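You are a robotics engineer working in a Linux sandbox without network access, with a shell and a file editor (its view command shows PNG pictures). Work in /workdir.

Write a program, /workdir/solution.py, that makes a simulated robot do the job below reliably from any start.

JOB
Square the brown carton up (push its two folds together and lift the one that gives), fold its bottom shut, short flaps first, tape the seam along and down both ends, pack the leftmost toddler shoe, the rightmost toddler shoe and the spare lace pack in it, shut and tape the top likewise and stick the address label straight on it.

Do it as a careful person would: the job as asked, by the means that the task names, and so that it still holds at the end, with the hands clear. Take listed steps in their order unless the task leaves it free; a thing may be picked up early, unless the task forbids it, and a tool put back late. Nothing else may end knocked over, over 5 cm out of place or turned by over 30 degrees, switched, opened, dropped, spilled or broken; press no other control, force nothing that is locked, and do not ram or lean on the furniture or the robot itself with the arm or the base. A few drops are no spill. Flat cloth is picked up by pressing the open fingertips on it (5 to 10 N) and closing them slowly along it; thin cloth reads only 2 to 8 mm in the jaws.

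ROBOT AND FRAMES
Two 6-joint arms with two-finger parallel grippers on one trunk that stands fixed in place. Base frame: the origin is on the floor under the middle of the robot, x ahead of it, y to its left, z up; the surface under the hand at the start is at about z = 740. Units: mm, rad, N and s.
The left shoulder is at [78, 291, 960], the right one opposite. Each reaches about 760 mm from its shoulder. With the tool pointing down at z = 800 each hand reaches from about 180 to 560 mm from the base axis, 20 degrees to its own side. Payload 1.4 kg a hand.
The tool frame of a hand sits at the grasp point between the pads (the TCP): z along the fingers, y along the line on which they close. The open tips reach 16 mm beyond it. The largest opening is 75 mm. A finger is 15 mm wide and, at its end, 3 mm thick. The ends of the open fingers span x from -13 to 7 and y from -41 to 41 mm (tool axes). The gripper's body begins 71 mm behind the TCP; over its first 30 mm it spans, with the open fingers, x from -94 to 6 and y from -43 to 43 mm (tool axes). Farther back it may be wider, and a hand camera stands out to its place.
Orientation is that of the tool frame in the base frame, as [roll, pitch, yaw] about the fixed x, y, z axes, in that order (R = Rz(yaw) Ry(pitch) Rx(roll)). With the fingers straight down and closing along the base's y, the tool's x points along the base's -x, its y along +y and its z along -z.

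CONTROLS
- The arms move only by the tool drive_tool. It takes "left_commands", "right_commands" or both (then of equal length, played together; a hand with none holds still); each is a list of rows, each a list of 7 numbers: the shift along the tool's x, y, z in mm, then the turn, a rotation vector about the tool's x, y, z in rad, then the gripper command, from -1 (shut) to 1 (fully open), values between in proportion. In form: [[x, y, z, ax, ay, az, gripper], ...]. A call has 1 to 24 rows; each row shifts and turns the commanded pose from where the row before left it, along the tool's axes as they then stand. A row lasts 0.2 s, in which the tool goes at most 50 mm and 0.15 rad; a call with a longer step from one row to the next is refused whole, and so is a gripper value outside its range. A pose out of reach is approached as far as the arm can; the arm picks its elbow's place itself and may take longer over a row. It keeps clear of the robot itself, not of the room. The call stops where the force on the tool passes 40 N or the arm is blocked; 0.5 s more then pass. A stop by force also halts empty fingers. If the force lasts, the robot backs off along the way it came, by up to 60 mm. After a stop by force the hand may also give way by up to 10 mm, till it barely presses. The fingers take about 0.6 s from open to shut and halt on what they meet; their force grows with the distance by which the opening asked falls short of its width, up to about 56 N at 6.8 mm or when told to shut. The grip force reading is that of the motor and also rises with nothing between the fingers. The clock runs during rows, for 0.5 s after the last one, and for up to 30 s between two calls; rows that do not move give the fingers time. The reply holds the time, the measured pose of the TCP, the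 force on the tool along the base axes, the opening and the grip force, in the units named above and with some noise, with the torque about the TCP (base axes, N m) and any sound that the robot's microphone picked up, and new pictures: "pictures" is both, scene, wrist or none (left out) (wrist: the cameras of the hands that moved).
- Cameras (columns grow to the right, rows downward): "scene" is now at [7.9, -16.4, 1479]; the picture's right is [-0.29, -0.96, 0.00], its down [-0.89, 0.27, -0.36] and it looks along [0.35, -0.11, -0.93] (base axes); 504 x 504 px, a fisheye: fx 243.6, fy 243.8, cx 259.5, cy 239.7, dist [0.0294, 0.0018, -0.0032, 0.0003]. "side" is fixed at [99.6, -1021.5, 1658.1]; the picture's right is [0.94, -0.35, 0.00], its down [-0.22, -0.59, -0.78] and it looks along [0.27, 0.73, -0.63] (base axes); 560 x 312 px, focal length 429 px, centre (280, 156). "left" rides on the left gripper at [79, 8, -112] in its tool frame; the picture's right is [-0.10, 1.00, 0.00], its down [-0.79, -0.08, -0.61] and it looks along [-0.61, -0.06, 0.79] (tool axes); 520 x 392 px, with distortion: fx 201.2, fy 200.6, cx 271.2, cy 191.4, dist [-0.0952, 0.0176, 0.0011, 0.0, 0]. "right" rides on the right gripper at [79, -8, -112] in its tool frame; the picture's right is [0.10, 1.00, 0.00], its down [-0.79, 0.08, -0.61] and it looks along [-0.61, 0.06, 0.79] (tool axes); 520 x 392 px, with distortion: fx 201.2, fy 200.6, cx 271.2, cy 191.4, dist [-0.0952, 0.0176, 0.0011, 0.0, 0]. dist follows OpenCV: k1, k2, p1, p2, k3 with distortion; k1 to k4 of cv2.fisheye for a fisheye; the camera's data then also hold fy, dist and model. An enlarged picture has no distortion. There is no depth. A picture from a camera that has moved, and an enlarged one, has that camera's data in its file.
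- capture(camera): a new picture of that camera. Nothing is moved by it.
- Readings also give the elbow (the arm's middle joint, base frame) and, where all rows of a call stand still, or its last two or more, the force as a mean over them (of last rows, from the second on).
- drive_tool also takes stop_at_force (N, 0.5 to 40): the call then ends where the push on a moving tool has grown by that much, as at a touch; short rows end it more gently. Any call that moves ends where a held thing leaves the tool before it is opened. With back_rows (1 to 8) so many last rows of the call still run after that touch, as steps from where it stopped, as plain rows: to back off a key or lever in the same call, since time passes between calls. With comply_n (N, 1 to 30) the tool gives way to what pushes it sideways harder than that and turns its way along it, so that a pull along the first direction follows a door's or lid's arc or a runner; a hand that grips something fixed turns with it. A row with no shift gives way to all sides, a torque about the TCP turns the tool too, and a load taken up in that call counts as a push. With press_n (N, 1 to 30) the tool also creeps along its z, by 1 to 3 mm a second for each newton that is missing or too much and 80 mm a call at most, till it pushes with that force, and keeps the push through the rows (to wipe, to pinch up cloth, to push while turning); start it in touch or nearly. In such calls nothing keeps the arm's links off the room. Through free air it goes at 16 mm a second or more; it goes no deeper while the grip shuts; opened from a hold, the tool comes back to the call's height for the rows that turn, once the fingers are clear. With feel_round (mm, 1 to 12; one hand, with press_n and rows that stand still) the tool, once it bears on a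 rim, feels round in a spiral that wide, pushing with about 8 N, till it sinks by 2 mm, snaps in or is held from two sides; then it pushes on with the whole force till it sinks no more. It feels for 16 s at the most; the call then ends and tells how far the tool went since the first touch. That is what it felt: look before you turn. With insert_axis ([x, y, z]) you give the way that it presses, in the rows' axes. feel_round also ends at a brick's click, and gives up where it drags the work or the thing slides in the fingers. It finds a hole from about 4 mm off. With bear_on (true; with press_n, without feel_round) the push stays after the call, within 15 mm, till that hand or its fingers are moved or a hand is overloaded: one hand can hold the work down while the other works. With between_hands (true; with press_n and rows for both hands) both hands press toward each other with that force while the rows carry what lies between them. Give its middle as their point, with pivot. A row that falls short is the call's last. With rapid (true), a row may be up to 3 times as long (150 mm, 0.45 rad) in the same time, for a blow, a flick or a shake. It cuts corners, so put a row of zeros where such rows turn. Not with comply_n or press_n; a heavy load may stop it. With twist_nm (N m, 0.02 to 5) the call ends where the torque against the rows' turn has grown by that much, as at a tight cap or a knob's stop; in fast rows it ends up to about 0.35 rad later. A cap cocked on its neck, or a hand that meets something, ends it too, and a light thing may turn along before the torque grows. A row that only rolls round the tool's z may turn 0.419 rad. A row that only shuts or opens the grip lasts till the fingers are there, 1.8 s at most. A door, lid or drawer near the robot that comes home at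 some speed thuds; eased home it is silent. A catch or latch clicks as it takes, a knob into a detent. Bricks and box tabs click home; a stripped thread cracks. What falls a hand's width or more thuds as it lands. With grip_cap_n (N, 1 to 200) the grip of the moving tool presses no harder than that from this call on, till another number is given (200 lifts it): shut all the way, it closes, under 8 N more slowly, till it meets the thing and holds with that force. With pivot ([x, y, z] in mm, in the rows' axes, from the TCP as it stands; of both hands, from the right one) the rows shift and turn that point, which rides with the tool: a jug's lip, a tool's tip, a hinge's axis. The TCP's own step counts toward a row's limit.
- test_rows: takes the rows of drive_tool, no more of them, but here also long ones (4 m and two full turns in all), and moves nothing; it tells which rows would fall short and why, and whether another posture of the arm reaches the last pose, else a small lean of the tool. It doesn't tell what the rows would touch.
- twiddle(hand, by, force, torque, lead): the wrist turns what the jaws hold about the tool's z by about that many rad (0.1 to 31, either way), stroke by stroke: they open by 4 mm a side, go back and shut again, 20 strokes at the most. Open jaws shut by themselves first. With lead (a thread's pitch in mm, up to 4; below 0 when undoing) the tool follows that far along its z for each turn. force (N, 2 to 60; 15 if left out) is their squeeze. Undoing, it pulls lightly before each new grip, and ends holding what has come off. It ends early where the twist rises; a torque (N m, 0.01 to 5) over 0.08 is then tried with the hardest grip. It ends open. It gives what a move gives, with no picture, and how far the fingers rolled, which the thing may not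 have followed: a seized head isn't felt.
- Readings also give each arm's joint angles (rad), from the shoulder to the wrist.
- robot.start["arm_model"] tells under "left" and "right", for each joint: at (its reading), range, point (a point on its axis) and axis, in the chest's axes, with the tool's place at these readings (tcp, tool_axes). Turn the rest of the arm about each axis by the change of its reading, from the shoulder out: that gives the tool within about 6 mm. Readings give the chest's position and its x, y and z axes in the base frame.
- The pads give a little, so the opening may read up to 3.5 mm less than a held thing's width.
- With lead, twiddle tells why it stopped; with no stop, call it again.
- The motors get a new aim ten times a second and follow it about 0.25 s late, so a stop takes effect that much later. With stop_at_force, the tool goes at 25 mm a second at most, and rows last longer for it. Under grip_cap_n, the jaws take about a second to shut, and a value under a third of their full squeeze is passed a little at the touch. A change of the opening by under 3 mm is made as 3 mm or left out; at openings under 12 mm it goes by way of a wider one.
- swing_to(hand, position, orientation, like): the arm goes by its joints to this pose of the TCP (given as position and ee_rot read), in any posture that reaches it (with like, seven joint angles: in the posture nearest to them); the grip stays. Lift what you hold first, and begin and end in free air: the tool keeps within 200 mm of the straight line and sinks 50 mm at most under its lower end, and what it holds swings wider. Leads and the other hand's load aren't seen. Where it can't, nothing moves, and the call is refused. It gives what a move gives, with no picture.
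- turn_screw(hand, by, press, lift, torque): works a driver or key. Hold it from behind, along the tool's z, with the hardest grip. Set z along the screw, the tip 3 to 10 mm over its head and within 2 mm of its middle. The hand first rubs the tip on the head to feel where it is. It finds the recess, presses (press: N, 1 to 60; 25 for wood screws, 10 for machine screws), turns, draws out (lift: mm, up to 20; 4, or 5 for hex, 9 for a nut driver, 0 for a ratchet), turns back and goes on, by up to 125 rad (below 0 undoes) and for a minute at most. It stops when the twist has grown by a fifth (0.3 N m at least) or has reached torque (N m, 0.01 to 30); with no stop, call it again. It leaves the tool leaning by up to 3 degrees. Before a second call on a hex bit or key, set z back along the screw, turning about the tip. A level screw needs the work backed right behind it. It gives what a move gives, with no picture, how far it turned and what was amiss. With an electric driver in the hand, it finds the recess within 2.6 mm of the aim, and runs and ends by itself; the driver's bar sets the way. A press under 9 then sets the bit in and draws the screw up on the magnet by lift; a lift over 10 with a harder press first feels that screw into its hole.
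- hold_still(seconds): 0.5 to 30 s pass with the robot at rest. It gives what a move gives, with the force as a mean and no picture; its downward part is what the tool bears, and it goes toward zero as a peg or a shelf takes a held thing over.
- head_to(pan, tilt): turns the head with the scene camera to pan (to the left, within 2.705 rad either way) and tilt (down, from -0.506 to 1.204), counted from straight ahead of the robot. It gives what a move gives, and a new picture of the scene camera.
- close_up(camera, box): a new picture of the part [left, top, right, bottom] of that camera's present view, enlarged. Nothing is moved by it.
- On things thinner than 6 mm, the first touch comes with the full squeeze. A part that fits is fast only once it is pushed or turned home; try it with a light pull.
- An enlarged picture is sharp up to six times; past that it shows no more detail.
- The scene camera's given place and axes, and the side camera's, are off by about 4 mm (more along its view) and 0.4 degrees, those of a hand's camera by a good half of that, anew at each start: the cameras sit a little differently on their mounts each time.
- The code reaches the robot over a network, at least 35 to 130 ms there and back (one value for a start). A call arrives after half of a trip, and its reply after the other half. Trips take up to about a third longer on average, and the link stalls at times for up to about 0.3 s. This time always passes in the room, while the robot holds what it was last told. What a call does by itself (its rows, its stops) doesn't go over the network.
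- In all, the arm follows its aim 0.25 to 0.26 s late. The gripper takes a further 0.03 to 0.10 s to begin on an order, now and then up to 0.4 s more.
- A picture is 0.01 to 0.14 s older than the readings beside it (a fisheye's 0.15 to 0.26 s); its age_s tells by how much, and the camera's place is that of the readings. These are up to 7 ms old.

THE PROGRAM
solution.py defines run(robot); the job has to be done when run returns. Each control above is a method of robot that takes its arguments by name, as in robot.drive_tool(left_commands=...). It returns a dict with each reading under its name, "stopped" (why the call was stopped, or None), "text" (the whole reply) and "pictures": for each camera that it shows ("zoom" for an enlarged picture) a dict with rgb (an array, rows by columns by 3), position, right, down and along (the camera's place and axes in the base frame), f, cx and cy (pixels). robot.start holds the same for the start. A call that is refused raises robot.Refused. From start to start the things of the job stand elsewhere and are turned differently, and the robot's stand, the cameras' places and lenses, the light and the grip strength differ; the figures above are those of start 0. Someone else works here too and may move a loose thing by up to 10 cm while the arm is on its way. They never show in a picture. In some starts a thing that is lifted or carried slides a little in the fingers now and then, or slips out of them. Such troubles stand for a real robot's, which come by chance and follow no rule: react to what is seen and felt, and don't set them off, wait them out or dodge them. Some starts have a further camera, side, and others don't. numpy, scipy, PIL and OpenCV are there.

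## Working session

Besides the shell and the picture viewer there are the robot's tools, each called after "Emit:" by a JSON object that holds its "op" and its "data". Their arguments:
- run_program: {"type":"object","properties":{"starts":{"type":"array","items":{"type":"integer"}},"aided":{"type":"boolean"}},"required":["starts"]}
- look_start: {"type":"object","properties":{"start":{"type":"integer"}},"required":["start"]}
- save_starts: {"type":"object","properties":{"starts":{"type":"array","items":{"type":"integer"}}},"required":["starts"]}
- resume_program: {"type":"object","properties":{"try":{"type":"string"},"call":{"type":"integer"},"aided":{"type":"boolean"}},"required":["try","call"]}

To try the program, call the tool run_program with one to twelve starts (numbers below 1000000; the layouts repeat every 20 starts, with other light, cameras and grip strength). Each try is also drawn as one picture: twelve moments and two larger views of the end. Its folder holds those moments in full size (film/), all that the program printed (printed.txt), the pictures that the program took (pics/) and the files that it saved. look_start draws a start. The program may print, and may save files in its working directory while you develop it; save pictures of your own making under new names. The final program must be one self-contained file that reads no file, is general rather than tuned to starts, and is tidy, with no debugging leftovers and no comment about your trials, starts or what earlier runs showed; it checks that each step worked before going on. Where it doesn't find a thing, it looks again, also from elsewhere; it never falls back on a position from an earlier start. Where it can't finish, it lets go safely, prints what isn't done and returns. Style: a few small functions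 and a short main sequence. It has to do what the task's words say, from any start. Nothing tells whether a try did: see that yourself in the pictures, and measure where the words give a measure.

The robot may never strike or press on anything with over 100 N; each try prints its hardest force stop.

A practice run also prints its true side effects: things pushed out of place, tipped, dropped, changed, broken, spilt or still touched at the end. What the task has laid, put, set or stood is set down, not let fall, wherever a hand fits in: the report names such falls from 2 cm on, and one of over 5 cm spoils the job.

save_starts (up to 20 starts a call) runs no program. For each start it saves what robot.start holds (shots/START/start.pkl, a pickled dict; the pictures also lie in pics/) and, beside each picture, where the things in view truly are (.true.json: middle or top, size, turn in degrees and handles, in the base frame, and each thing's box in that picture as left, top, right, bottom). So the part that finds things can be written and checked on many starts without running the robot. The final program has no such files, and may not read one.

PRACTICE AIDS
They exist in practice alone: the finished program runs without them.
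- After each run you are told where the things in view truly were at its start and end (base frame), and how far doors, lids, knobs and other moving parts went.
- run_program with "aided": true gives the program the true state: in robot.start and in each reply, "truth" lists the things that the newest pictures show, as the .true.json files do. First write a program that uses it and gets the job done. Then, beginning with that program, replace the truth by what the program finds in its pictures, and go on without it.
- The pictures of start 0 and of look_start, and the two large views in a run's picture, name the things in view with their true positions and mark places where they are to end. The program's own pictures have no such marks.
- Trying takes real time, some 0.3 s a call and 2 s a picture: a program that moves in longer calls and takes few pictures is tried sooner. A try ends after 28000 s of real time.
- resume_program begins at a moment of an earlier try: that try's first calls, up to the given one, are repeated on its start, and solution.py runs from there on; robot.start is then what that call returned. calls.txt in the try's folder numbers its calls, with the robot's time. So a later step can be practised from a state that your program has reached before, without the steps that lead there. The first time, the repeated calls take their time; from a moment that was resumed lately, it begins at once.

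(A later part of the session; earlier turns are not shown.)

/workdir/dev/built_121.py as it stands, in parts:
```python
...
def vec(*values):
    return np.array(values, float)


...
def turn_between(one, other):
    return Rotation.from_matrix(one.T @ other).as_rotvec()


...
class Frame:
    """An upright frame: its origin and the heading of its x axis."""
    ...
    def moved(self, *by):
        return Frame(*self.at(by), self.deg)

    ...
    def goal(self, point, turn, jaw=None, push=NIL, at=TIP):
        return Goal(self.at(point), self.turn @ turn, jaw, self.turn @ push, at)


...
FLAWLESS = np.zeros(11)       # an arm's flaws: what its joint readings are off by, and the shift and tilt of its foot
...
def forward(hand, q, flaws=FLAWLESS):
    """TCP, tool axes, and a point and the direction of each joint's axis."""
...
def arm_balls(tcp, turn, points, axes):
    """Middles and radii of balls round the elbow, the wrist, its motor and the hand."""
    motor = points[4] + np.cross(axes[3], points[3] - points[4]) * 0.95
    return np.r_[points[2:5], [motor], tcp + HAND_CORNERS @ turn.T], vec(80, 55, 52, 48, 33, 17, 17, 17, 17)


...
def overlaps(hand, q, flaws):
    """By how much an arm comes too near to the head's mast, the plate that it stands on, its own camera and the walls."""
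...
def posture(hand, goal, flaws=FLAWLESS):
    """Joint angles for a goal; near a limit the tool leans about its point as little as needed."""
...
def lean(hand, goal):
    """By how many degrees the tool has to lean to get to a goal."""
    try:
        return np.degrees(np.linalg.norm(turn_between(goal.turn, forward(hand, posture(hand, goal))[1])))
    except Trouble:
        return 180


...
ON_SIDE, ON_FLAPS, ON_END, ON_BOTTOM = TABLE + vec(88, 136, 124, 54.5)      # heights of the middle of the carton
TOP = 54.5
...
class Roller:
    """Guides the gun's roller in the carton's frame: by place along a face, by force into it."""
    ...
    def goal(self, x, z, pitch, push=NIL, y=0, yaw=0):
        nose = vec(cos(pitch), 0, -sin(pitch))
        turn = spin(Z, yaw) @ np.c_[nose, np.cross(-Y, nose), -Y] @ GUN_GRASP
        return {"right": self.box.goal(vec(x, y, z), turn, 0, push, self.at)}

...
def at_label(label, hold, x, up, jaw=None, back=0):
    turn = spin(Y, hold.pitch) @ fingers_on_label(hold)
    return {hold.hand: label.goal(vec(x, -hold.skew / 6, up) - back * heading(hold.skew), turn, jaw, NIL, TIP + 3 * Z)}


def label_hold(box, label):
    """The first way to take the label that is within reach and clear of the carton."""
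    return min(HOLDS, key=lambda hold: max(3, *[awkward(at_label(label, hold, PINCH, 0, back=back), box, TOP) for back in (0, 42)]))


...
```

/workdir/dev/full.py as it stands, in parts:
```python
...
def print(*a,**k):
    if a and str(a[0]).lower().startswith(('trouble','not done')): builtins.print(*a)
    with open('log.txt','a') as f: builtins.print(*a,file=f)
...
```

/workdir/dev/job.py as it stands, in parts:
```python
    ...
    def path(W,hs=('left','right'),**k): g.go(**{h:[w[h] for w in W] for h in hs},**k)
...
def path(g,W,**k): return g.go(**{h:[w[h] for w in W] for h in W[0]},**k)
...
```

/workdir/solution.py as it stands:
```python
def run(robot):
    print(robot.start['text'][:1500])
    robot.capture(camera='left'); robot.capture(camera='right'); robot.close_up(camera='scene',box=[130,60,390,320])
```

View /workdir/v/a.png

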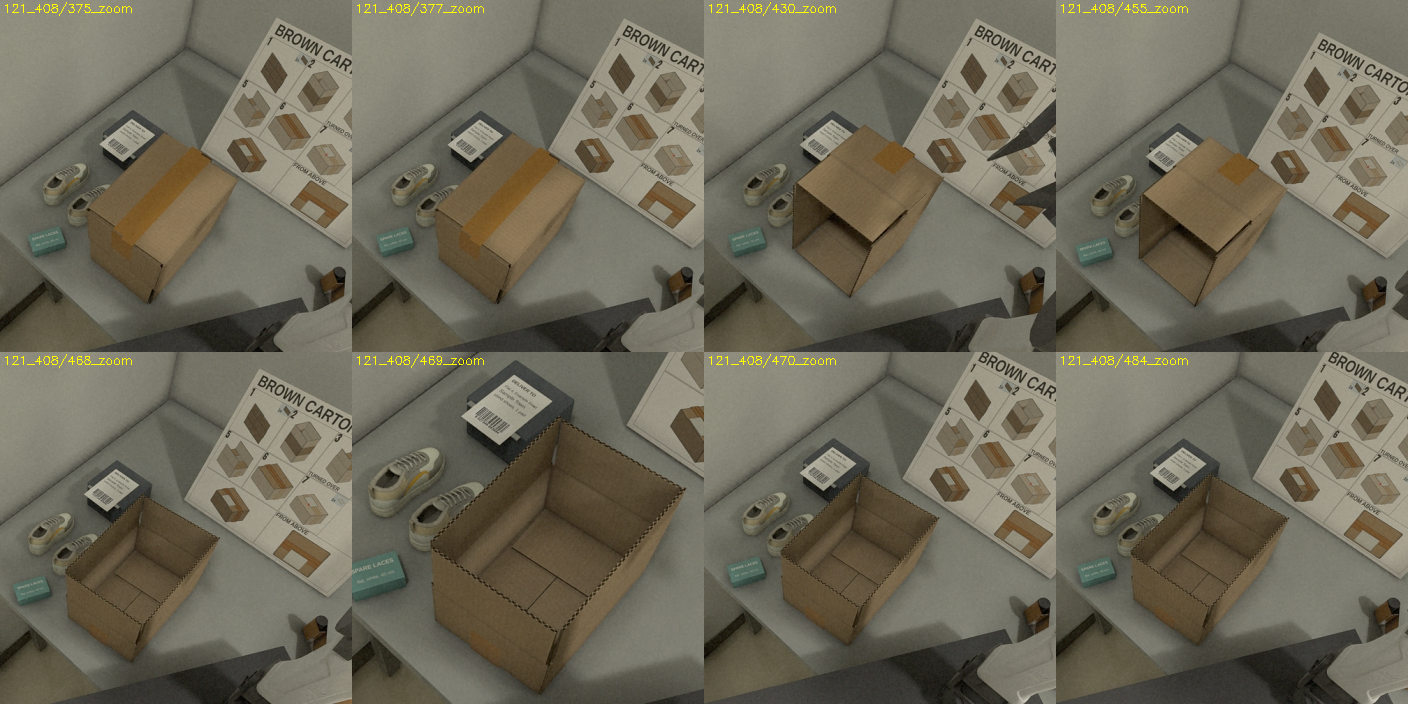

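Emit:
{"op": "resume_program", "data": {"try": "121_start408", "call": 340, "aided": true}}

```text
start 408: the program ran to its end; ended at 637 s after 3 calls; force stops 0; side effects: none; picture: runs/122_start408/film.png
truly, at the start (base frame, mm): toddler shoe middle [606.0, -82.0, 771.0], turned -146.0 degrees; brown carton inside top [330.0, -186.0, 828.0], turned -149.0 degrees; toddler shoe middle [529.0, -128.0, 771.0], turned -152.0 degrees; spare lace pack middle [454.0, -3.0, 754.0], turned -85.0 degrees; address label middle [647.0, -244.0, 815.0], turned -149.0 degrees; brown carton left wall middle [383.0, -206.0, 749.0], turned to 2.0 degrees (shut 90.0, open 0.0); brown carton front top flap middle [402.0, -304.0, 742.0], turned to 0.0 degrees (shut 90.0, open 0.0); brown carton left top flap middle [430.0, -283.0, 749.0], turned to 0.0 degrees (shut 90.0, open 0.0); brown carton back wall middle [208.0, -313.0, 752.0], turned to 178.0 degrees (shut 90.0, open 0.0); brown carton back top flap middle [257.0, -393.0, 752.0], turned to 0.0 degrees (shut 90.0, open 0.0); brown carton front bottom flap middle [304.0, -144.0, 742.0], turned to 0.0 degrees (shut 90.0, open 0.0); brown carton left bottom flap middle [337.0, -129.0, 749.0], turned to 0.0 degrees (shut 90.0, open 0.0); brown carton back bottom flap middle [160.0, -233.0, 752.0], turned to 0.0 degrees (shut 90.0, open 0.0); label feeder middle [660.0, -266.0, 777.0], turned -149.0 degrees; carton leaflet middle [504.0, -634.0, 873.0], turned -149.0 degrees
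truly, at the end (base frame, mm): brown carton middle [335.0, -310.0, 863.0], turned 32.0 degrees; toddler shoe middle [606.0, -82.0, 771.0], turned -146.0 degrees; brown carton inside top [432.0, -302.0, 867.0], turned 32.0 degrees; toddler shoe middle [529.0, -128.0, 771.0], turned -152.0 degrees; spare lace pack middle [454.0, -3.0, 754.0], turned -85.0 degrees; address label middle [647.0, -244.0, 815.0], turned -149.0 degrees; brown carton left wall middle [405.0, -267.0, 985.0], turned to 87.8 degrees (shut 90.0, open 0.0); brown carton left top flap middle [358.0, -190.0, 985.0], turned to 0.5 degrees (shut 90.0, open 0.0); brown carton left bottom flap middle [428.0, -305.0, 942.0], turned to 92.5 degrees (shut 90.0, open 0.0); brown carton back wall middle [483.0, -219.0, 864.0], turned to 92.2 degrees (shut 90.0, open 0.0); brown carton back top flap middle [433.0, -139.0, 864.0], turned to 0.8 degrees (shut 90.0, open 0.0); brown carton back bottom flap middle [473.0, -284.0, 862.0], turned to 90.3 degrees (shut 90.0, open 0.0); brown carton front bottom flap middle [398.0, -330.0, 865.0], turned to 90.2 degrees (shut 90.0, open 0.0); brown carton front top flap middle [286.0, -229.0, 863.0], turned to 1.0 degrees (shut 90.0, open 0.0); brown carton right bottom flap middle [437.0, -301.0, 785.0], turned to 90.2 degrees (shut 90.0, open 0.0); brown carton right wall middle [413.0, -262.0, 742.0], turned to 87.8 degrees (shut 90.0, open 0.0)
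truly, parts that move: brown carton left wall turns from 90 (shut) to 0 (open) degrees: 2 at the start, 2 to 135 on the way, 87.8 at the end; brown carton front top flap turns from 90 (shut) to 0 (open) degrees: 0 at the start, 0 to 1.5 on the way, 1 at the end; brown carton left top flap turns from 90 (shut) to 0 (open) degrees: 0 at the start, 0 to 0.5 on the way, 0.5 at the end; brown carton back wall turns from 90 (shut) to 0 (open) degrees: 178 at the start, 45 to 178 on the way, 92.2 at the end; brown carton back top flap turns from 90 (shut) to 0 (open) degrees: 0 at the start, 0 to 1.7 on the way, 0.8 at the end; brown carton front bottom flap turns from 90 (shut) to 0 (open) degrees: 0 at the start, -1.6 to 90.4 on the way, 90.2 at the end; brown carton left bottom flap turns from 90 (shut) to 0 (open) degrees: 0 at the start, 0 to 161.3 on the way, 92.5 at the end; brown carton back bottom flap turns from 90 (shut) to 0 (open) degrees: 0 at the start, -30.8 to 90.3 on the way, 90.3 at the end
time: 636.7
left_position: [488.5, -169.4, 1038.0]
left_ee_rot: [-1.859, 1.141, 2.644]
left_ft_force: [-6.9, 3.4, -6.3]
left_ft_torque: [0.09, 0.06, 0.04]
left_grip_width: 74.9
left_finger_force: 0.0
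left_joint angles: [0.581, 1.33, 0.0, 0.077, 0.501, 0.367, 0.098]
left_elbow: [290.9, 148.0, 1022.8]
right_position: [317.3, -328.9, 1071.5]
right_ee_rot: [2.286, 0.141, 2.25]
right_ft_force: [-2.0, 6.6, -4.6]
right_ft_torque: [-0.12, 0.01, -0.1]
right_grip_width: 74.9
right_finger_force: 0.1
right_joint angles: [-0.632, -0.304, 0.0, 1.948, 1.084, 0.787, 0.368]
right_elbow: [12.0, -265.0, 1212.1]
left joints allow a turn about the tool's z of: [0.0, 0.0]
right joints allow a turn about the tool's z of: [1.745, -2.618]
chest position: [-0.1, -0.0, 959.9]
chest axes: [[1.0, 0.0, 0.0], [0.0, 1.0, 0.0], [0.0, 0.0, 1.0]]
head pan, tilt: [-0.25, 1.15]
```

Emit:
{"op": "resume_program", "data": {"try": "121_start413", "call": 303, "aided": true}}

```text
start 413: the program ran to its end; ended at 582 s after 3 calls; force stops 0; side effects: shoe carton back bottom is still touched; parcel gun is still touched; picture: runs/123_start413/film.png
truly, at the start (base frame, mm): brown carton middle [396.0, 23.0, 742.0], turned -75.0 degrees; toddler shoe middle [363.0, 347.0, 771.0], turned -113.0 degrees; brown carton inside top [353.0, 11.0, 828.0], turned -75.0 degrees; toddler shoe middle [344.0, 223.0, 771.0], turned -93.0 degrees; spare lace pack middle [221.0, 252.0, 754.0], turned 59.0 degrees; address label middle [562.0, 134.0, 815.0], turned -97.0 degrees; brown carton front bottom flap middle [305.0, -2.0, 742.0], turned to 0.0 degrees (shut 90.0, open 0.0); brown carton left bottom flap middle [300.0, 33.0, 749.0], turned to 0.0 degrees (shut 90.0, open 0.0); brown carton back bottom flap middle [349.0, -166.0, 752.0], turned to 0.0 degrees (shut 90.0, open 0.0); brown carton left wall middle [387.0, 57.0, 749.0], turned to 2.0 degrees (shut 90.0, open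 0.0); brown carton back wall middle [440.0, -142.0, 752.0], turned to 178.0 degrees (shut 90.0, open 0.0); brown carton left top flap middle [474.0, 80.0, 749.0], turned to 0.0 degrees (shut 90.0, open 0.0); brown carton front top flap middle [487.0, 47.0, 742.0], turned to 0.0 degrees (shut 90.0, open 0.0); brown carton back top flap middle [530.0, -118.0, 752.0], turned to 0.0 degrees (shut 90.0, open 0.0); label feeder middle [588.0, 131.0, 777.0], turned -97.0 degrees
truly, at the end (base frame, mm): brown carton middle [360.0, -146.0, 876.0], turned -45.0 degrees; toddler shoe middle [363.0, 347.0, 771.0], turned -113.0 degrees; brown carton inside top [421.0, -84.0, 921.0], turned -45.0 degrees; toddler shoe middle [341.0, 232.0, 771.0], turned -101.0 degrees; spare lace pack middle [221.0, 252.0, 754.0], turned 59.0 degrees; address label middle [562.0, 134.0, 815.0], turned -97.0 degrees; brown carton left bottom flap middle [365.0, -32.0, 919.0], turned to 95.5 degrees (shut 90.0, open 0.0); red tape gun middle [234.0, 63.0, 1018.0], turned -30.0 degrees; brown carton back bottom flap middle [455.0, -57.0, 927.0], turned to 90.3 degrees (shut 90.0, open 0.0); brown carton left wall middle [336.0, 0.0, 876.0], turned to 88.0 degrees (shut 90.0, open 0.0); brown carton back wall middle [486.0, -26.0, 876.0], turned to 92.0 degrees (shut 90.0, open 0.0); brown carton front bottom flap middle [390.0, -115.0, 927.0], turned to 90.4 degrees (shut 90.0, open 0.0); brown carton left top flap middle [336.0, 0.0, 787.0], turned to 0.3 degrees (shut 90.0, open 0.0); brown carton back top flap middle [485.0, -26.0, 783.0], turned to 0.4 degrees (shut 90.0, open 0.0); brown carton right bottom flap middle [480.0, -140.0, 922.0], turned to 91.6 degrees (shut 90.0, open 0.0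); brown carton right wall middle [509.0, -172.0, 876.0], turned to 88.0 degrees (shut 90.0, open 0.0)
truly, parts that move: brown carton front bottom flap turns from 90 (shut) to 0 (open) degrees: 0 at the start, -1.6 to 90.4 on the way, 90.4 at the end; brown carton left bottom flap turns from 90 (shut) to 0 (open) degrees: 0 at the start, 0 to 163.1 on the way, 95.5 at the end; brown carton back bottom flap turns from 90 (shut) to 0 (open) degrees: 0 at the start, -28.4 to 90.3 on the way, 90.3 at the end; brown carton left wall turns from 90 (shut) to 0 (open) degrees: 2 at the start, 2 to 135 on the way, 88 at the end; brown carton back wall turns from 90 (shut) to 0 (open) degrees: 178 at the start, 45 to 178 on the way, 92 at the end; brown carton left top flap turns from 90 (shut) to 0 (open) degrees: 0 at the start, 0 to 0.3 on the way, 0.3 at the end; brown carton front top flap turns from 90 (shut) to 0 (open) degrees: 0 at the start, 0 to 1.3 on the way, 1.1 at the end; brown carton back top flap turns from 90 (shut) to 0 (open) degrees: 0 at the start, 0 to 2 on the way, 0.4 at the end
time: 582.0
left_position: [408.7, 31.7, 942.4]
left_ee_rot: [-2.218, 0.229, 2.82]
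left_ft_force: [2.7, -1.2, 17.9]
left_ft_torque: [-0.07, -0.02, 0.07]
left_grip_width: 0.0
left_finger_force: 36.5
left_joint angles: [0.347, 0.607, 0.0, 1.424, 0.846, 0.654, 0.044]
left_elbow: [220.1, 242.0, 1177.0]
right_position: [168.9, 87.7, 1046.2]
right_ee_rot: [-1.55, 0.695, -0.885]
right_ft_force: [0.5, 4.1, -4.4]
right_ft_torque: [0.16, 0.33, -0.03]
right_grip_width: 21.8
right_finger_force: 50.1
right_joint angles: [1.707, 0.075, 0.0, 2.393, -0.93, 2.606, -0.904]
right_elbow: [55.1, -261.1, 1223.1]
right hand out of reach, approached as far as the arm can: row 1 (row 1: the arm would meet the robot's body; short by 5.0 mm and 0.035 rad)
right joints allow a turn about the tool's z of: [2.967, 0.0]
chest position: [-0.1, 0.2, 960.0]
chest axes: [[1.0, 0.0, 0.0002], [0.0, 1.0, 0.0], [-0.0002, 0.0, 1.0]]
head pan, tilt: [-0.25, 1.152]
```

```bash
cd /workdir; cp dev/built_121.py solution.py; cat > tools/t_413.py <<'E'
import sys; sys.path.insert(0,'/workdir/dev')
from harness import *
q=vec(1.707, 0.075, 2.393, -0.93, 2.606, -0.904); A=forward('right',q); B,r=arm_balls(*A)
print(A[0].round(),B.round().tolist(),np.hypot(B[:,0]+35,B[:,1]).round(),overlaps('right',q,FLAWLESS))
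L=np.linspace(*A[2][2:4],5); print(np.hypot(L[:,0]+35,L[:,1]).round())
box=Frame(421,-84,ON_FLAPS,-45); R=Roller(None,box)
for p in((-125,65,22,1),(-149,35,18,6),(-149,27,18,6),(-139,27,18,4),(-134,17,20,0),(-133,10,23,0),(-149,27,18,0)):
    g=R.goal(*p[:3],yaw=p[3])['right']; q=posture('right',g); B,r=arm_balls(*forward('right',q)); print(p,(q*100).round(),round(lean('right',g)),np.hypot(B[:,0]+35,B[:,1]).round(),B[:5,2].round())
print()
for box,label in((Frame(416,-211,ON_BOTTOM,-53),Frame(711,-232,815,-90)),(Frame(425,-179,ON_BOTTOM,-50),Frame(765,-127,815,-45))):
  hold=label_hold(box,label); print(hold)
  hold=hold._replace(dip=0,pitch=12)
  g=at_label(box.moved(0,-24,TOP),hold,-85,100)['right']; print('show lean',lean('right',g))
  for deg in(-8,0,8):
    top=box.moved(0,-41-hold.skew/6+(hold.skew-deg)/6,TOP); h=hold._replace(skew=hold.skew-deg,pitch=38+abs(hold.skew)/6); ahead=1.8*(h.pitch-38); o=[]
    for x,up in ((-9,112),(-10,76),(-20,54),(-30,32),(-36,15)):
        g=at_label(top,h,x+ahead*min(1,(up-15)/70),up)['right']; q=posture('right',g); T=forward('right',q)[1]
        o.append((np.degrees(box.turn.T@g.turn@turn_between(g.turn,T))).round().astype(int).tolist())
    print(deg,o,(q*100).round())
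E
python3 tools/t_413.py; ls runs/121_start409/pics | tail -44 | grep png | tr '\n' ' '
```

```text
[ 169.   88. 1046.] [[55.0, -261.0, 1223.0], [27.0, -63.0, 1069.0], [17.0, 11.0, 1072.0], [18.0, 8.0, 1142.0], [118.0, -30.0, 994.0], [73.0, 68.0, 1132.0], [43.0, 108.0, 1072.0], [118.0, 13.0, 1073.0], [88.0, 53.0, 1014.0]] [276.  89.  53.  53. 156. 128. 133. 153. 133.] [47.5  0.   0. ]
[276. 227. 179. 132.  89.]
(-125, 65, 22, 1) [ 155.   18.  227.  -84.  240. -115.] 0 [252. 104. 109. 111. 214. 186. 185. 206. 193.] [1220. 1068. 1065. 1135. 1017.]
(-149, 35, 18, 6) [ 160.   24.  233.  -99.  240. -112.] 8 [236.  94.  94.  94. 200. 170. 171. 191. 178.] [1216. 1043. 1042. 1112.  989.]
(-149, 27, 18, 6) [ 161.   30.  235. -107.  240. -117.] 5 [222.  91.  91.  91. 198. 167. 169. 188. 176.] [1212. 1025. 1025. 1095.  977.]
(-139, 27, 18, 4) [ 159.   29.  236. -107.  240. -117.] 5 [224.  96.  96.  97. 204. 171. 172. 193. 181.] [1213. 1025. 1024. 1094.  977.]
(-134, 17, 20, 0) [ 156.   31.  230.  -95.  241. -111.] 3 [221. 100. 110. 113. 210. 190. 188. 206. 192.] [1211. 1030. 1024. 1094.  973.]
(-133, 10, 23, 0) [ 156.   34.  231. -101.  242. -111.] 1 [215. 101. 111. 113. 210. 190. 190. 206. 193.] [1209. 1022. 1017. 1087.  966.]
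(-149, 27, 18, 0) [ 157.   40.  205.  -67.  251. -104.] 8 [201.  99. 137. 148. 203. 227. 227. 220. 208.] [1203. 1052. 1036. 1105.  987.]

Hold(hand='right', skew=60, camera=-90, dip=36, pitch=10)
show lean 2.8182966673625223
-8 [[0, 0, 0], [-2, 1, 0], [-7, 3, 0], [-11, 4, 0], [-14, 5, -2]] [ 40. -34. 299. -55. 161. -73.]
0 [[0, 0, 0], [0, 0, 0], [-1, 1, 0], [-5, 2, -1], [-7, 2, -2]] [ 52. -28. 299. -61. 182. -67.]
8 [[0, 0, 0], [0, 0, 0], [0, 0, 0], [0, 0, 0], [-1, 0, 0]] [ 59. -22. 299. -67. 195. -64.]
Hold(hand='right', skew=50, camera=-90, dip=36, pitch=10)
show lean 2.844255434432405e-14
-8 [[0, 0, 0], [0, 0, 0], [0, 0, 0], [0, 0, 0], [-2, 1, -1]] [ 62.  -6. 299. -90. 189. -70.]
0 [[0, 0, 0], [0, 0, 0], [0, 0, 0], [0, 0, 0], [0, 0, 0]] [ 68.  -9. 291. -71. 202. -64.]
8 [[0, 0, 0], [0, 0, 0], [0, 0, 0], [0, 0, 0], [0, 0, 0]] [ 73.  -8. 277. -43. 213. -55.]
701_zoom.png 702_zoom.png 711_zoom.png 712_zoom.png 726_zoom.png 727_zoom.png 736_zoom.png 737_zoom.png 750_zoom.png 751_zoom.png 761_zoom.png 762_zoom.png 775_zoom.png 776_zoom.png 785_zoom.png 786_zoom.png 800_zoom.png 801_zoom.png 810_zoom.png 811_zoom.png 825_zoom.png 826_zoom.png 
```

```bash
cd /workdir; wc -l sol/*.py; cat sol/a_base.py
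```

```text
  383 sol/a_base.py
  484 sol/b_see.py
  209 sol/c_flat.py
  317 sol/d_box.py
  227 sol/e_tape.py
  103 sol/f_pack.py
  114 sol/g_label.py
   69 sol/h_run.py
 1906 total
"""Set up, tape, pack, shut and label a carton with two arms. Units: mm, N, degrees (joints in rad)."""
import re
from collections import namedtuple
from contextlib import suppress

import cv2
import numpy as np
from scipy.ndimage import correlate
from scipy.optimize import least_squares, minimize
from scipy.spatial.transform import Rotation

TABLE = 740.0
X, Y, Z = np.eye(3)
NIL = np.zeros(3)
TIP = np.array([-3.0, 0.0, 13.0])    # middle of the shut fingertips, tool axes

# The tool's point `at` is to be at `point` and push with `push` there; jaw is the opening (None: as it is).
Goal = namedtuple("Goal", "point turn jaw push at", defaults=(None, NIL, TIP))


class Trouble(Exception):
    """A step did not work."""


# ---------------------------------------------------------------- geometry

def vec(*values):
    return np.array(values, float)


def unit(v):
    return v / np.linalg.norm(v)


def sin(deg):
    return np.sin(np.radians(deg))


def cos(deg):
    return np.cos(np.radians(deg))


def heading(deg):
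    return vec(cos(deg), sin(deg), 0)


def bearing(v):
    return np.degrees(np.arctan2(v[1], v[0]))


def wrap(deg, period=360):
    return (deg + period / 2) % period - period / 2


def spin(axis, deg):
    """Matrix of a turn about a unit axis."""
    k = np.array([[0, -axis[2], axis[1]], [axis[2], 0, -axis[0]], [-axis[1], axis[0], 0]])
    return np.eye(3) + sin(deg) * k + (1 - cos(deg)) * k @ k


def turn_between(one, other):
    return Rotation.from_matrix(one.T @ other).as_rotvec()


def tool(fingers, camera):
    """Tool axes from the way that the fingers point and the side that the camera is on."""
    z = unit(fingers)
    x = unit(camera - z * (camera @ z))
    return np.c_[x, np.cross(z, x), z]


def slant(toward, deg):
    """Straight down, swung by deg toward a level direction."""
    return toward * sin(deg) - Z * cos(deg)


class Frame:
    """An upright frame: its origin and the heading of its x axis."""

    def __init__(self, x, y, z, deg):
        self.origin, self.deg, self.turn = vec(x, y, z), deg, spin(Z, deg)

    def at(self, points):
        return self.origin + np.asarray(points) @ self.turn.T

    def local(self, points):
        return (points - self.origin) @ self.turn

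    def moved(self, *by):
        return Frame(*self.at(by), self.deg)

    def turned(self, deg):
        return Frame(*self.origin, self.deg + deg)

    def toward(self, other, part):
        return Frame(*self.origin + (other.origin - self.origin) * part, self.deg + (other.deg - self.deg) * part)

    def apart(self, other):
        """About how far the corners of a carton go from one frame to the other."""
        return np.hypot(*(other.origin - self.origin)[:2]) + 2.5 * abs(other.deg - self.deg)

    def goal(self, point, turn, jaw=None, push=NIL, at=TIP):
        return Goal(self.at(point), self.turn @ turn, jaw, self.turn @ push, at)


def grid(*axes):
    return np.stack(np.meshgrid(*axes, indexing="ij"), -1).reshape(-1, len(axes)).astype(float)


def patch(x0, x1, y0, y1, z=0):
    """Points all over a level rectangle."""
    return grid(np.linspace(x0, x1, 2 + int(x1 - x0) // 25), np.linspace(y0, y1, 2 + int(y1 - y0) // 25), [z])


# ---------------------------------------------------------------- arms

SIDE = {"left": 1, "right": -1}
SHOULDER = {"left": vec(60, 300, 960), "right": vec(60, -300, 960)}
UPPER_ARM, FOREARM, FOREARM_BEND, WRIST = 264.0, np.hypot(245, 60), np.arctan2(60, 245), 74.0
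WRIST_TO_TCP = vec(44, 0, 166.3)
HAND_CORNERS = np.r_[[vec(79, 0, -114)], grid([-90, 2], [-39, 39], [-86])]     # the camera and the gripper's body
GUARDED = np.r_[grid([-80, -2], [-47, 47], [-64]), grid([-29, 1], [-39, 39], [-37])]     # what the robot keeps off itself
PLATE_CORNER = vec(165, 430, 860)
WALLS = []        # frames of the walls that have been seen; the room lies to the right of their x axes
HANGING = np.diag([-1.0, 1.0, -1.0])
LOW = vec(-2.58, -1.53, 0.40, -1.53, 0.04, -2.05)
HIGH = vec(3.01, 2.05, 3.05, 1.53, 3.10, 2.05)
STIFFNESS = vec(80, 80, 80, 10, 10, 10)               # N m / rad
FRICTION = vec(5, 10, 9, 7, 7, 6) / 1000              # how far a moving joint trails its command
FLAWLESS = np.zeros(11)       # an arm's flaws: what its joint readings are off by, and the shift and tilt of its foot


def foot(hand, flaws):
    """Where an arm's first joint is, and how it is tilted."""
    return SHOULDER[hand] + flaws[6:9], spin(X, flaws[9]) @ spin(Y, flaws[10])


def forward(hand, q, flaws=FLAWLESS):
    """TCP, tool axes, and a point and the direction of each joint's axis."""
    k, d, (base, tilt) = SIDE[hand], np.degrees(q) + flaws[:6], foot(hand, flaws)
    swivel = tilt @ spin(Z, -k * d[0])
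    shoulder = base + swivel @ (20 * X)
    elbow = shoulder + swivel @ spin(Y, d[1]) @ (UPPER_ARM * Z)
    knuckle = elbow + swivel @ spin(Y, d[1] + d[2] - 90) @ vec(245, 0, 60)
    pitched = swivel @ spin(Y, d[1] + d[2] + d[3] - 180)
    wrist = knuckle - pitched @ (WRIST * Z)
    yawed = pitched @ spin(X, k * (d[4] - 90))
    turn = yawed @ spin(Z, k * d[5]) @ HANGING
    points = np.array([base, shoulder, elbow, knuckle, wrist, wrist])
    axes = np.array([-k * tilt[:, 2], swivel[:, 1], swivel[:, 1], swivel[:, 1], k * pitched[:, 0], k * yawed[:, 2]])
    return wrist + turn @ WRIST_TO_TCP, turn, points, axes


def inverse(hand, tcp, turn, flaws=FLAWLESS):
    """Joint angles for a pose, whatever their ranges; too far out, the elbow comes out straight."""
    base, tilt = foot(hand, flaws)
    k, wrist = SIDE[hand], (tcp - turn @ WRIST_TO_TCP - base) @ tilt
    swivel = bearing(wrist)
    m = spin(Z, -swivel) @ tilt.T @ turn @ HANGING
    pitch = np.arctan2(m[0, 2], m[2, 2])
    out, up = np.hypot(*wrist[:2]) - 20 + WRIST * np.sin(pitch), wrist[2] + WRIST * np.cos(pitch)
    span = np.clip(np.hypot(out, up), 20, UPPER_ARM + FOREARM - 1e-3)
    lift = np.arctan2(out, up) - np.arccos((UPPER_ARM**2 + span**2 - FOREARM**2) / (2 * UPPER_ARM * span))
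    elbow = np.pi + FOREARM_BEND - np.arccos((UPPER_ARM**2 + FOREARM**2 - span**2) / (2 * UPPER_ARM * FOREARM))
    return vec(-k * np.radians(swivel), lift, elbow, wrap(pitch - lift - elbow + np.pi, 2 * np.pi),
               np.pi / 2 - k * np.arcsin(np.clip(m[1, 2], -1, 1)), k * np.arctan2(m[1, 0], m[1, 1])) - np.radians(flaws[:6])


def arm_balls(tcp, turn, points, axes):
    """Middles and radii of balls round the elbow, the wrist, its motor and the hand."""
    motor = points[4] + np.cross(axes[3], points[3] - points[4]) * 0.95
    return np.r_[points[2:5], [motor], tcp + HAND_CORNERS @ turn.T], vec(80, 55, 52, 48, 33, 17, 17, 17, 17)


def outside(beyond):
    """How far points are from a block, by how far they are beyond its faces."""
    return np.linalg.norm(beyond.clip(0), axis=1) + beyond.max(1).clip(None, 0)


def overlaps(hand, q, flaws):
    """By how much an arm comes too near to the head's mast, the plate that it stands on, its own camera and the walls."""
    arm, (read, turn, joints, _) = forward(hand, q, flaws), forward(hand, q)
    links = np.r_[np.linspace(*joints[2:4], 5), joints[4:5], np.linspace(*arm[2][2:4], 5), arm[2][4:5]]
    upper = np.r_[np.linspace(joints[0] - 70 * Z, joints[0], 3), np.linspace(*joints[1:3], 12)]
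    balls, radii = arm_balls(*arm)
    gaps = outside(abs(np.r_[balls, read + GUARDED @ turn.T]) - PLATE_CORNER) - np.r_[radii, [21] * len(GUARDED)]
    return vec(101 - np.hypot(links[:, 0] + 35, links[:, 1]).min(), -gaps.min(),
               88 - np.linalg.norm(upper - read - turn @ HAND_CORNERS[0], axis=1).min(),
               *[(wall.local(balls)[:, 1] + radii).max() for wall in WALLS]).clip(0)


def posture(hand, goal, flaws=FLAWLESS):
    """Joint angles for a goal; near a limit the tool leans about its point as little as needed."""
    q, low, high = inverse(hand, goal.point - goal.turn @ goal.at, goal.turn, flaws), LOW + 0.06, HIGH - 0.06
    if (q > low).all() and (q < high).all() and not overlaps(hand, q, flaws).any():
        return q

    def miss(q):
        tcp, turn = forward(hand, q, flaws)[:2]
        return np.r_[tcp + turn @ goal.at - goal.point, 15 * turn_between(goal.turn, turn), overlaps(hand, q, flaws) / 3]
    fit = least_squares(miss, np.clip(q, low + 0.05, high - 0.05), bounds=(low, high), xtol=1e-5)
    if np.linalg.norm(fit.fun[:3]) > 8:
        raise Trouble(f"the {hand} hand can't reach {goal.point.round()}")
    return fit.x


def lean(hand, goal):
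    """By how many degrees the tool has to lean to get to a goal."""
    try:
        return np.degrees(np.linalg.norm(turn_between(goal.turn, forward(hand, posture(hand, goal))[1])))
    except Trouble:
        return 180


def jacobian(hand, q, at):
    """Metres that the tool's point `at` moves for each rad of each joint."""
    tcp, turn, points, axes = forward(hand, q)
    return np.cross(axes, tcp + turn @ at - points).T / 1000


class Arm:
    """What one soft arm has been told, and what it takes to make it land or push where it should."""

    def __init__(self, hand, reading):
        self.hand, self.flaws = hand, FLAWLESS
        self.read(reading)
        self.jaw = np.clip(self.opening, 0, 75)
        self.load = (NIL, 0.0)        # where a held thing's weight acts (tool axes), and how much
        self.source = None            # the goal at which it was taken
        self.restart()

    def read(self, reply):
        turn = Rotation.from_euler("xyz", reply[self.hand + "_ee_rot"]).as_matrix()
        self.angles = inverse(self.hand, vec(*reply[self.hand + "_position"]), turn)
        self.tcp, self.turn = forward(self.hand, self.angles, self.flaws)[:2]
        self.opening, self.joints = reply[self.hand + "_grip_width"], reply[self.hand + "_joint angles"]

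    def restart(self):
        self.goal = Goal(self.place(), self.turn)
        self.wish = self.told = self.angles
        self.rub, self.trim = np.zeros(6), NIL

    def place(self, at=TIP):
        return self.tcp + self.turn @ at

    def miss(self):
        return self.goal.point - self.place(self.goal.at)

    def aim(self, goal):
        """Joint command for a goal: its posture, plus what the push, the load and the friction take."""
        q = posture(self.hand, goal, self.flaws)
        torque = jacobian(self.hand, q, goal.at).T @ (goal.push + self.trim)
        torque += jacobian(self.hand, q, self.load[0]).T @ (Z * self.load[1])
        wish = q + torque / STIFFNESS
        self.rub = np.clip(self.rub + (wish - self.wish) / 0.006, -1, 1)
        self.goal, self.wish, self.jaw = goal, wish, self.jaw if goal.jaw is None else goal.jaw
        return np.clip(wish + self.rub * FRICTION, LOW + 0.01, HIGH - 0.01)

    def line_to(self, goal, count):
        """Goals on the straight way to a goal, turned as the joints would have it."""
        start, end = posture(self.hand, self.goal, self.flaws), posture(self.hand, goal, self.flaws)
        tcp, turn = forward(self.hand, start, self.flaws)[:2]
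        return [goal._replace(point=point, turn=forward(self.hand, q, self.flaws)[1]) for point, q in
                zip(np.linspace(tcp + turn @ goal.at, goal.point, count + 1), np.linspace(start, end, count + 1))][1:-1] + [goal]

    def rows_to(self, q, count):
        poses = [forward(self.hand, self.told + (q - self.told) * i / count)[:2] for i in range(count + 1)]
        return [[*(r0.T @ (p1 - p0)), *turn_between(r0, r1), self.jaw / 37.5 - 1]
                for (p0, r0), (p1, r1) in zip(poses, poses[1:])]

    def stiffness(self):
        """The force for each mm that the goal's point is held off it."""
        j = jacobian(self.hand, self.angles, self.goal.at)
        return np.linalg.inv(j / STIFFNESS @ j.T) / 1000

    def strain(self):
        """The force that the arm spends on top of the goal's push."""
        return self.trim + self.stiffness() @ self.miss()

    def learn(self, most):
        trim = 0.25 * self.trim + 0.75 * self.strain()
        self.trim = trim * min(1, most / (np.linalg.norm(trim) + 1e-9))


class Arms:
    def __init__(self, robot):
        self.robot = robot
        self.left, self.right = Arm("left", robot.start), Arm("right", robot.start)
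        self.heard, self.astray = "", set(SIDE)

    def __getitem__(self, hand):
        return getattr(self, hand)

    def call(self, name, **arguments):
        try:
            reply = getattr(self.robot, name)(**arguments)
        except self.robot.Refused as refusal:
            raise Trouble(f"{name} was refused: {refusal}")
        if "left_position" in reply:
            self.left.read(reply)
            self.right.read(reply)
        return reply

    def drive(self, rows, **options):
        """A row that falls short ends its call; if it is by little, the other rows are sent again."""
        self.heard, done, short = "", 0, 0
        while done < len(next(iter(rows.values()))):
            commands = {f"{hand}_commands": np.array(r[done:done + 24]).tolist() for hand, r in rows.items()}
            reply = self.call("drive_tool", pictures="none", **commands, **options)
            self.heard += reply["text"].partition("heard:")[2]
            last = re.search(r"\(row (\d+):.*?short by ([\d.]+) mm", reply["text"])
            done, short = (done + int(last[1]), short + 3 + float(last[2])) if last else (done + 24, short)
            if reply["stopped"] or last:
                self.astray |= rows.keys()
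            if reply["stopped"] or short > 32:
                for hand in rows:
                    self[hand].restart()
                raise Trouble(reply["stopped"] or "an arm fell short")

    def regain(self, hands):
        """Rows count from the last command, so where that isn't known exactly it is given anew."""
        for hand in sorted(self.astray.intersection(hands)):
            tcp, turn = forward(hand, self[hand].told)[:2]
            with suppress(Trouble):
                self.call("swing_to", hand=hand, position=tcp.tolist(), like=list(self[hand].joints),
                          orientation=Rotation.from_matrix(turn).as_euler("xyz").tolist())
                self.astray.remove(hand)

    def move(self, *steps, speed=30, wait=0, trim=0):
        """Go through steps, each {hand: Goal}, at speed mm a row. With trim, what was missed at the end
        is made up for in the following moves, by so many newtons at most."""
        hands = [hand for hand in SIDE if any(hand in step for step in steps)]
        rows = {hand: [] for hand in hands}
        for hand in hands if not trim else ():
            self[hand].trim = NIL
        for step in steps:
            aims = {h: self[h].aim(step[h]) if h in step else self[h].told for h in hands}
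            count = 1
            while True:
                part = np.array([self[h].rows_to(aims[h], count) for h in hands])
                over = max(np.linalg.norm(part[..., :3], axis=2).max() / speed,
                           np.linalg.norm(part[..., 3:6], axis=2).max() / min(0.145, 0.03 + speed / 250))
                if over <= 1:
                    break
                count = max(count + 1, int(count * over))
            for hand, more in zip(hands, part):
                rows[hand] += more.tolist()
                self[hand].told = aims[hand]
        for hand in hands:
            rows[hand] += [[0] * 6 + rows[hand][-1][6:]] * wait
        self.drive(rows)
        for hand in hands if trim else ():
            self[hand].learn(trim)

    def travel(self, step, speed=45):
        """Go a long way in free air."""
        lines = {hand: self[hand].line_to(goal, 7) for hand, goal in step.items()}
        self.move(*[dict(zip(lines, goals)) for goals in zip(*lines.values())], speed=speed)
        self.regain(step)

    def settle(self, step, speed=20, within=2.5):
        """Go to a step in free air and correct the landing."""
        for hand in step:
            self[hand].trim = NIL
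        for _ in range(3):
            self.move(step, speed=speed, trim=4)
            miss = max(np.linalg.norm(self[hand].miss()) for hand in step)
            if miss < within:
                break
        log("settle", *[self[hand].miss().round() for hand in step if miss > 8])
        if miss > 22:
            raise Trouble("something is in the way of a hand")

    def shift(self, speed=20, **by):
        """Shift hands from their last goals, and stop pushing."""
        self.move({h: self[h].goal._replace(point=self[h].goal.point + d, push=NIL) for h, d in by.items()},
                  speed=speed)

    def grip(self, hand, jaw, most=200):
        """Open or shut the jaws where the hand is, and tell the opening."""
        self[hand].jaw = jaw
        self.drive({hand: [[0] * 6 + [jaw / 37.5 - 1]] * 3}, grip_cap_n=most)
        return self[hand].opening
```

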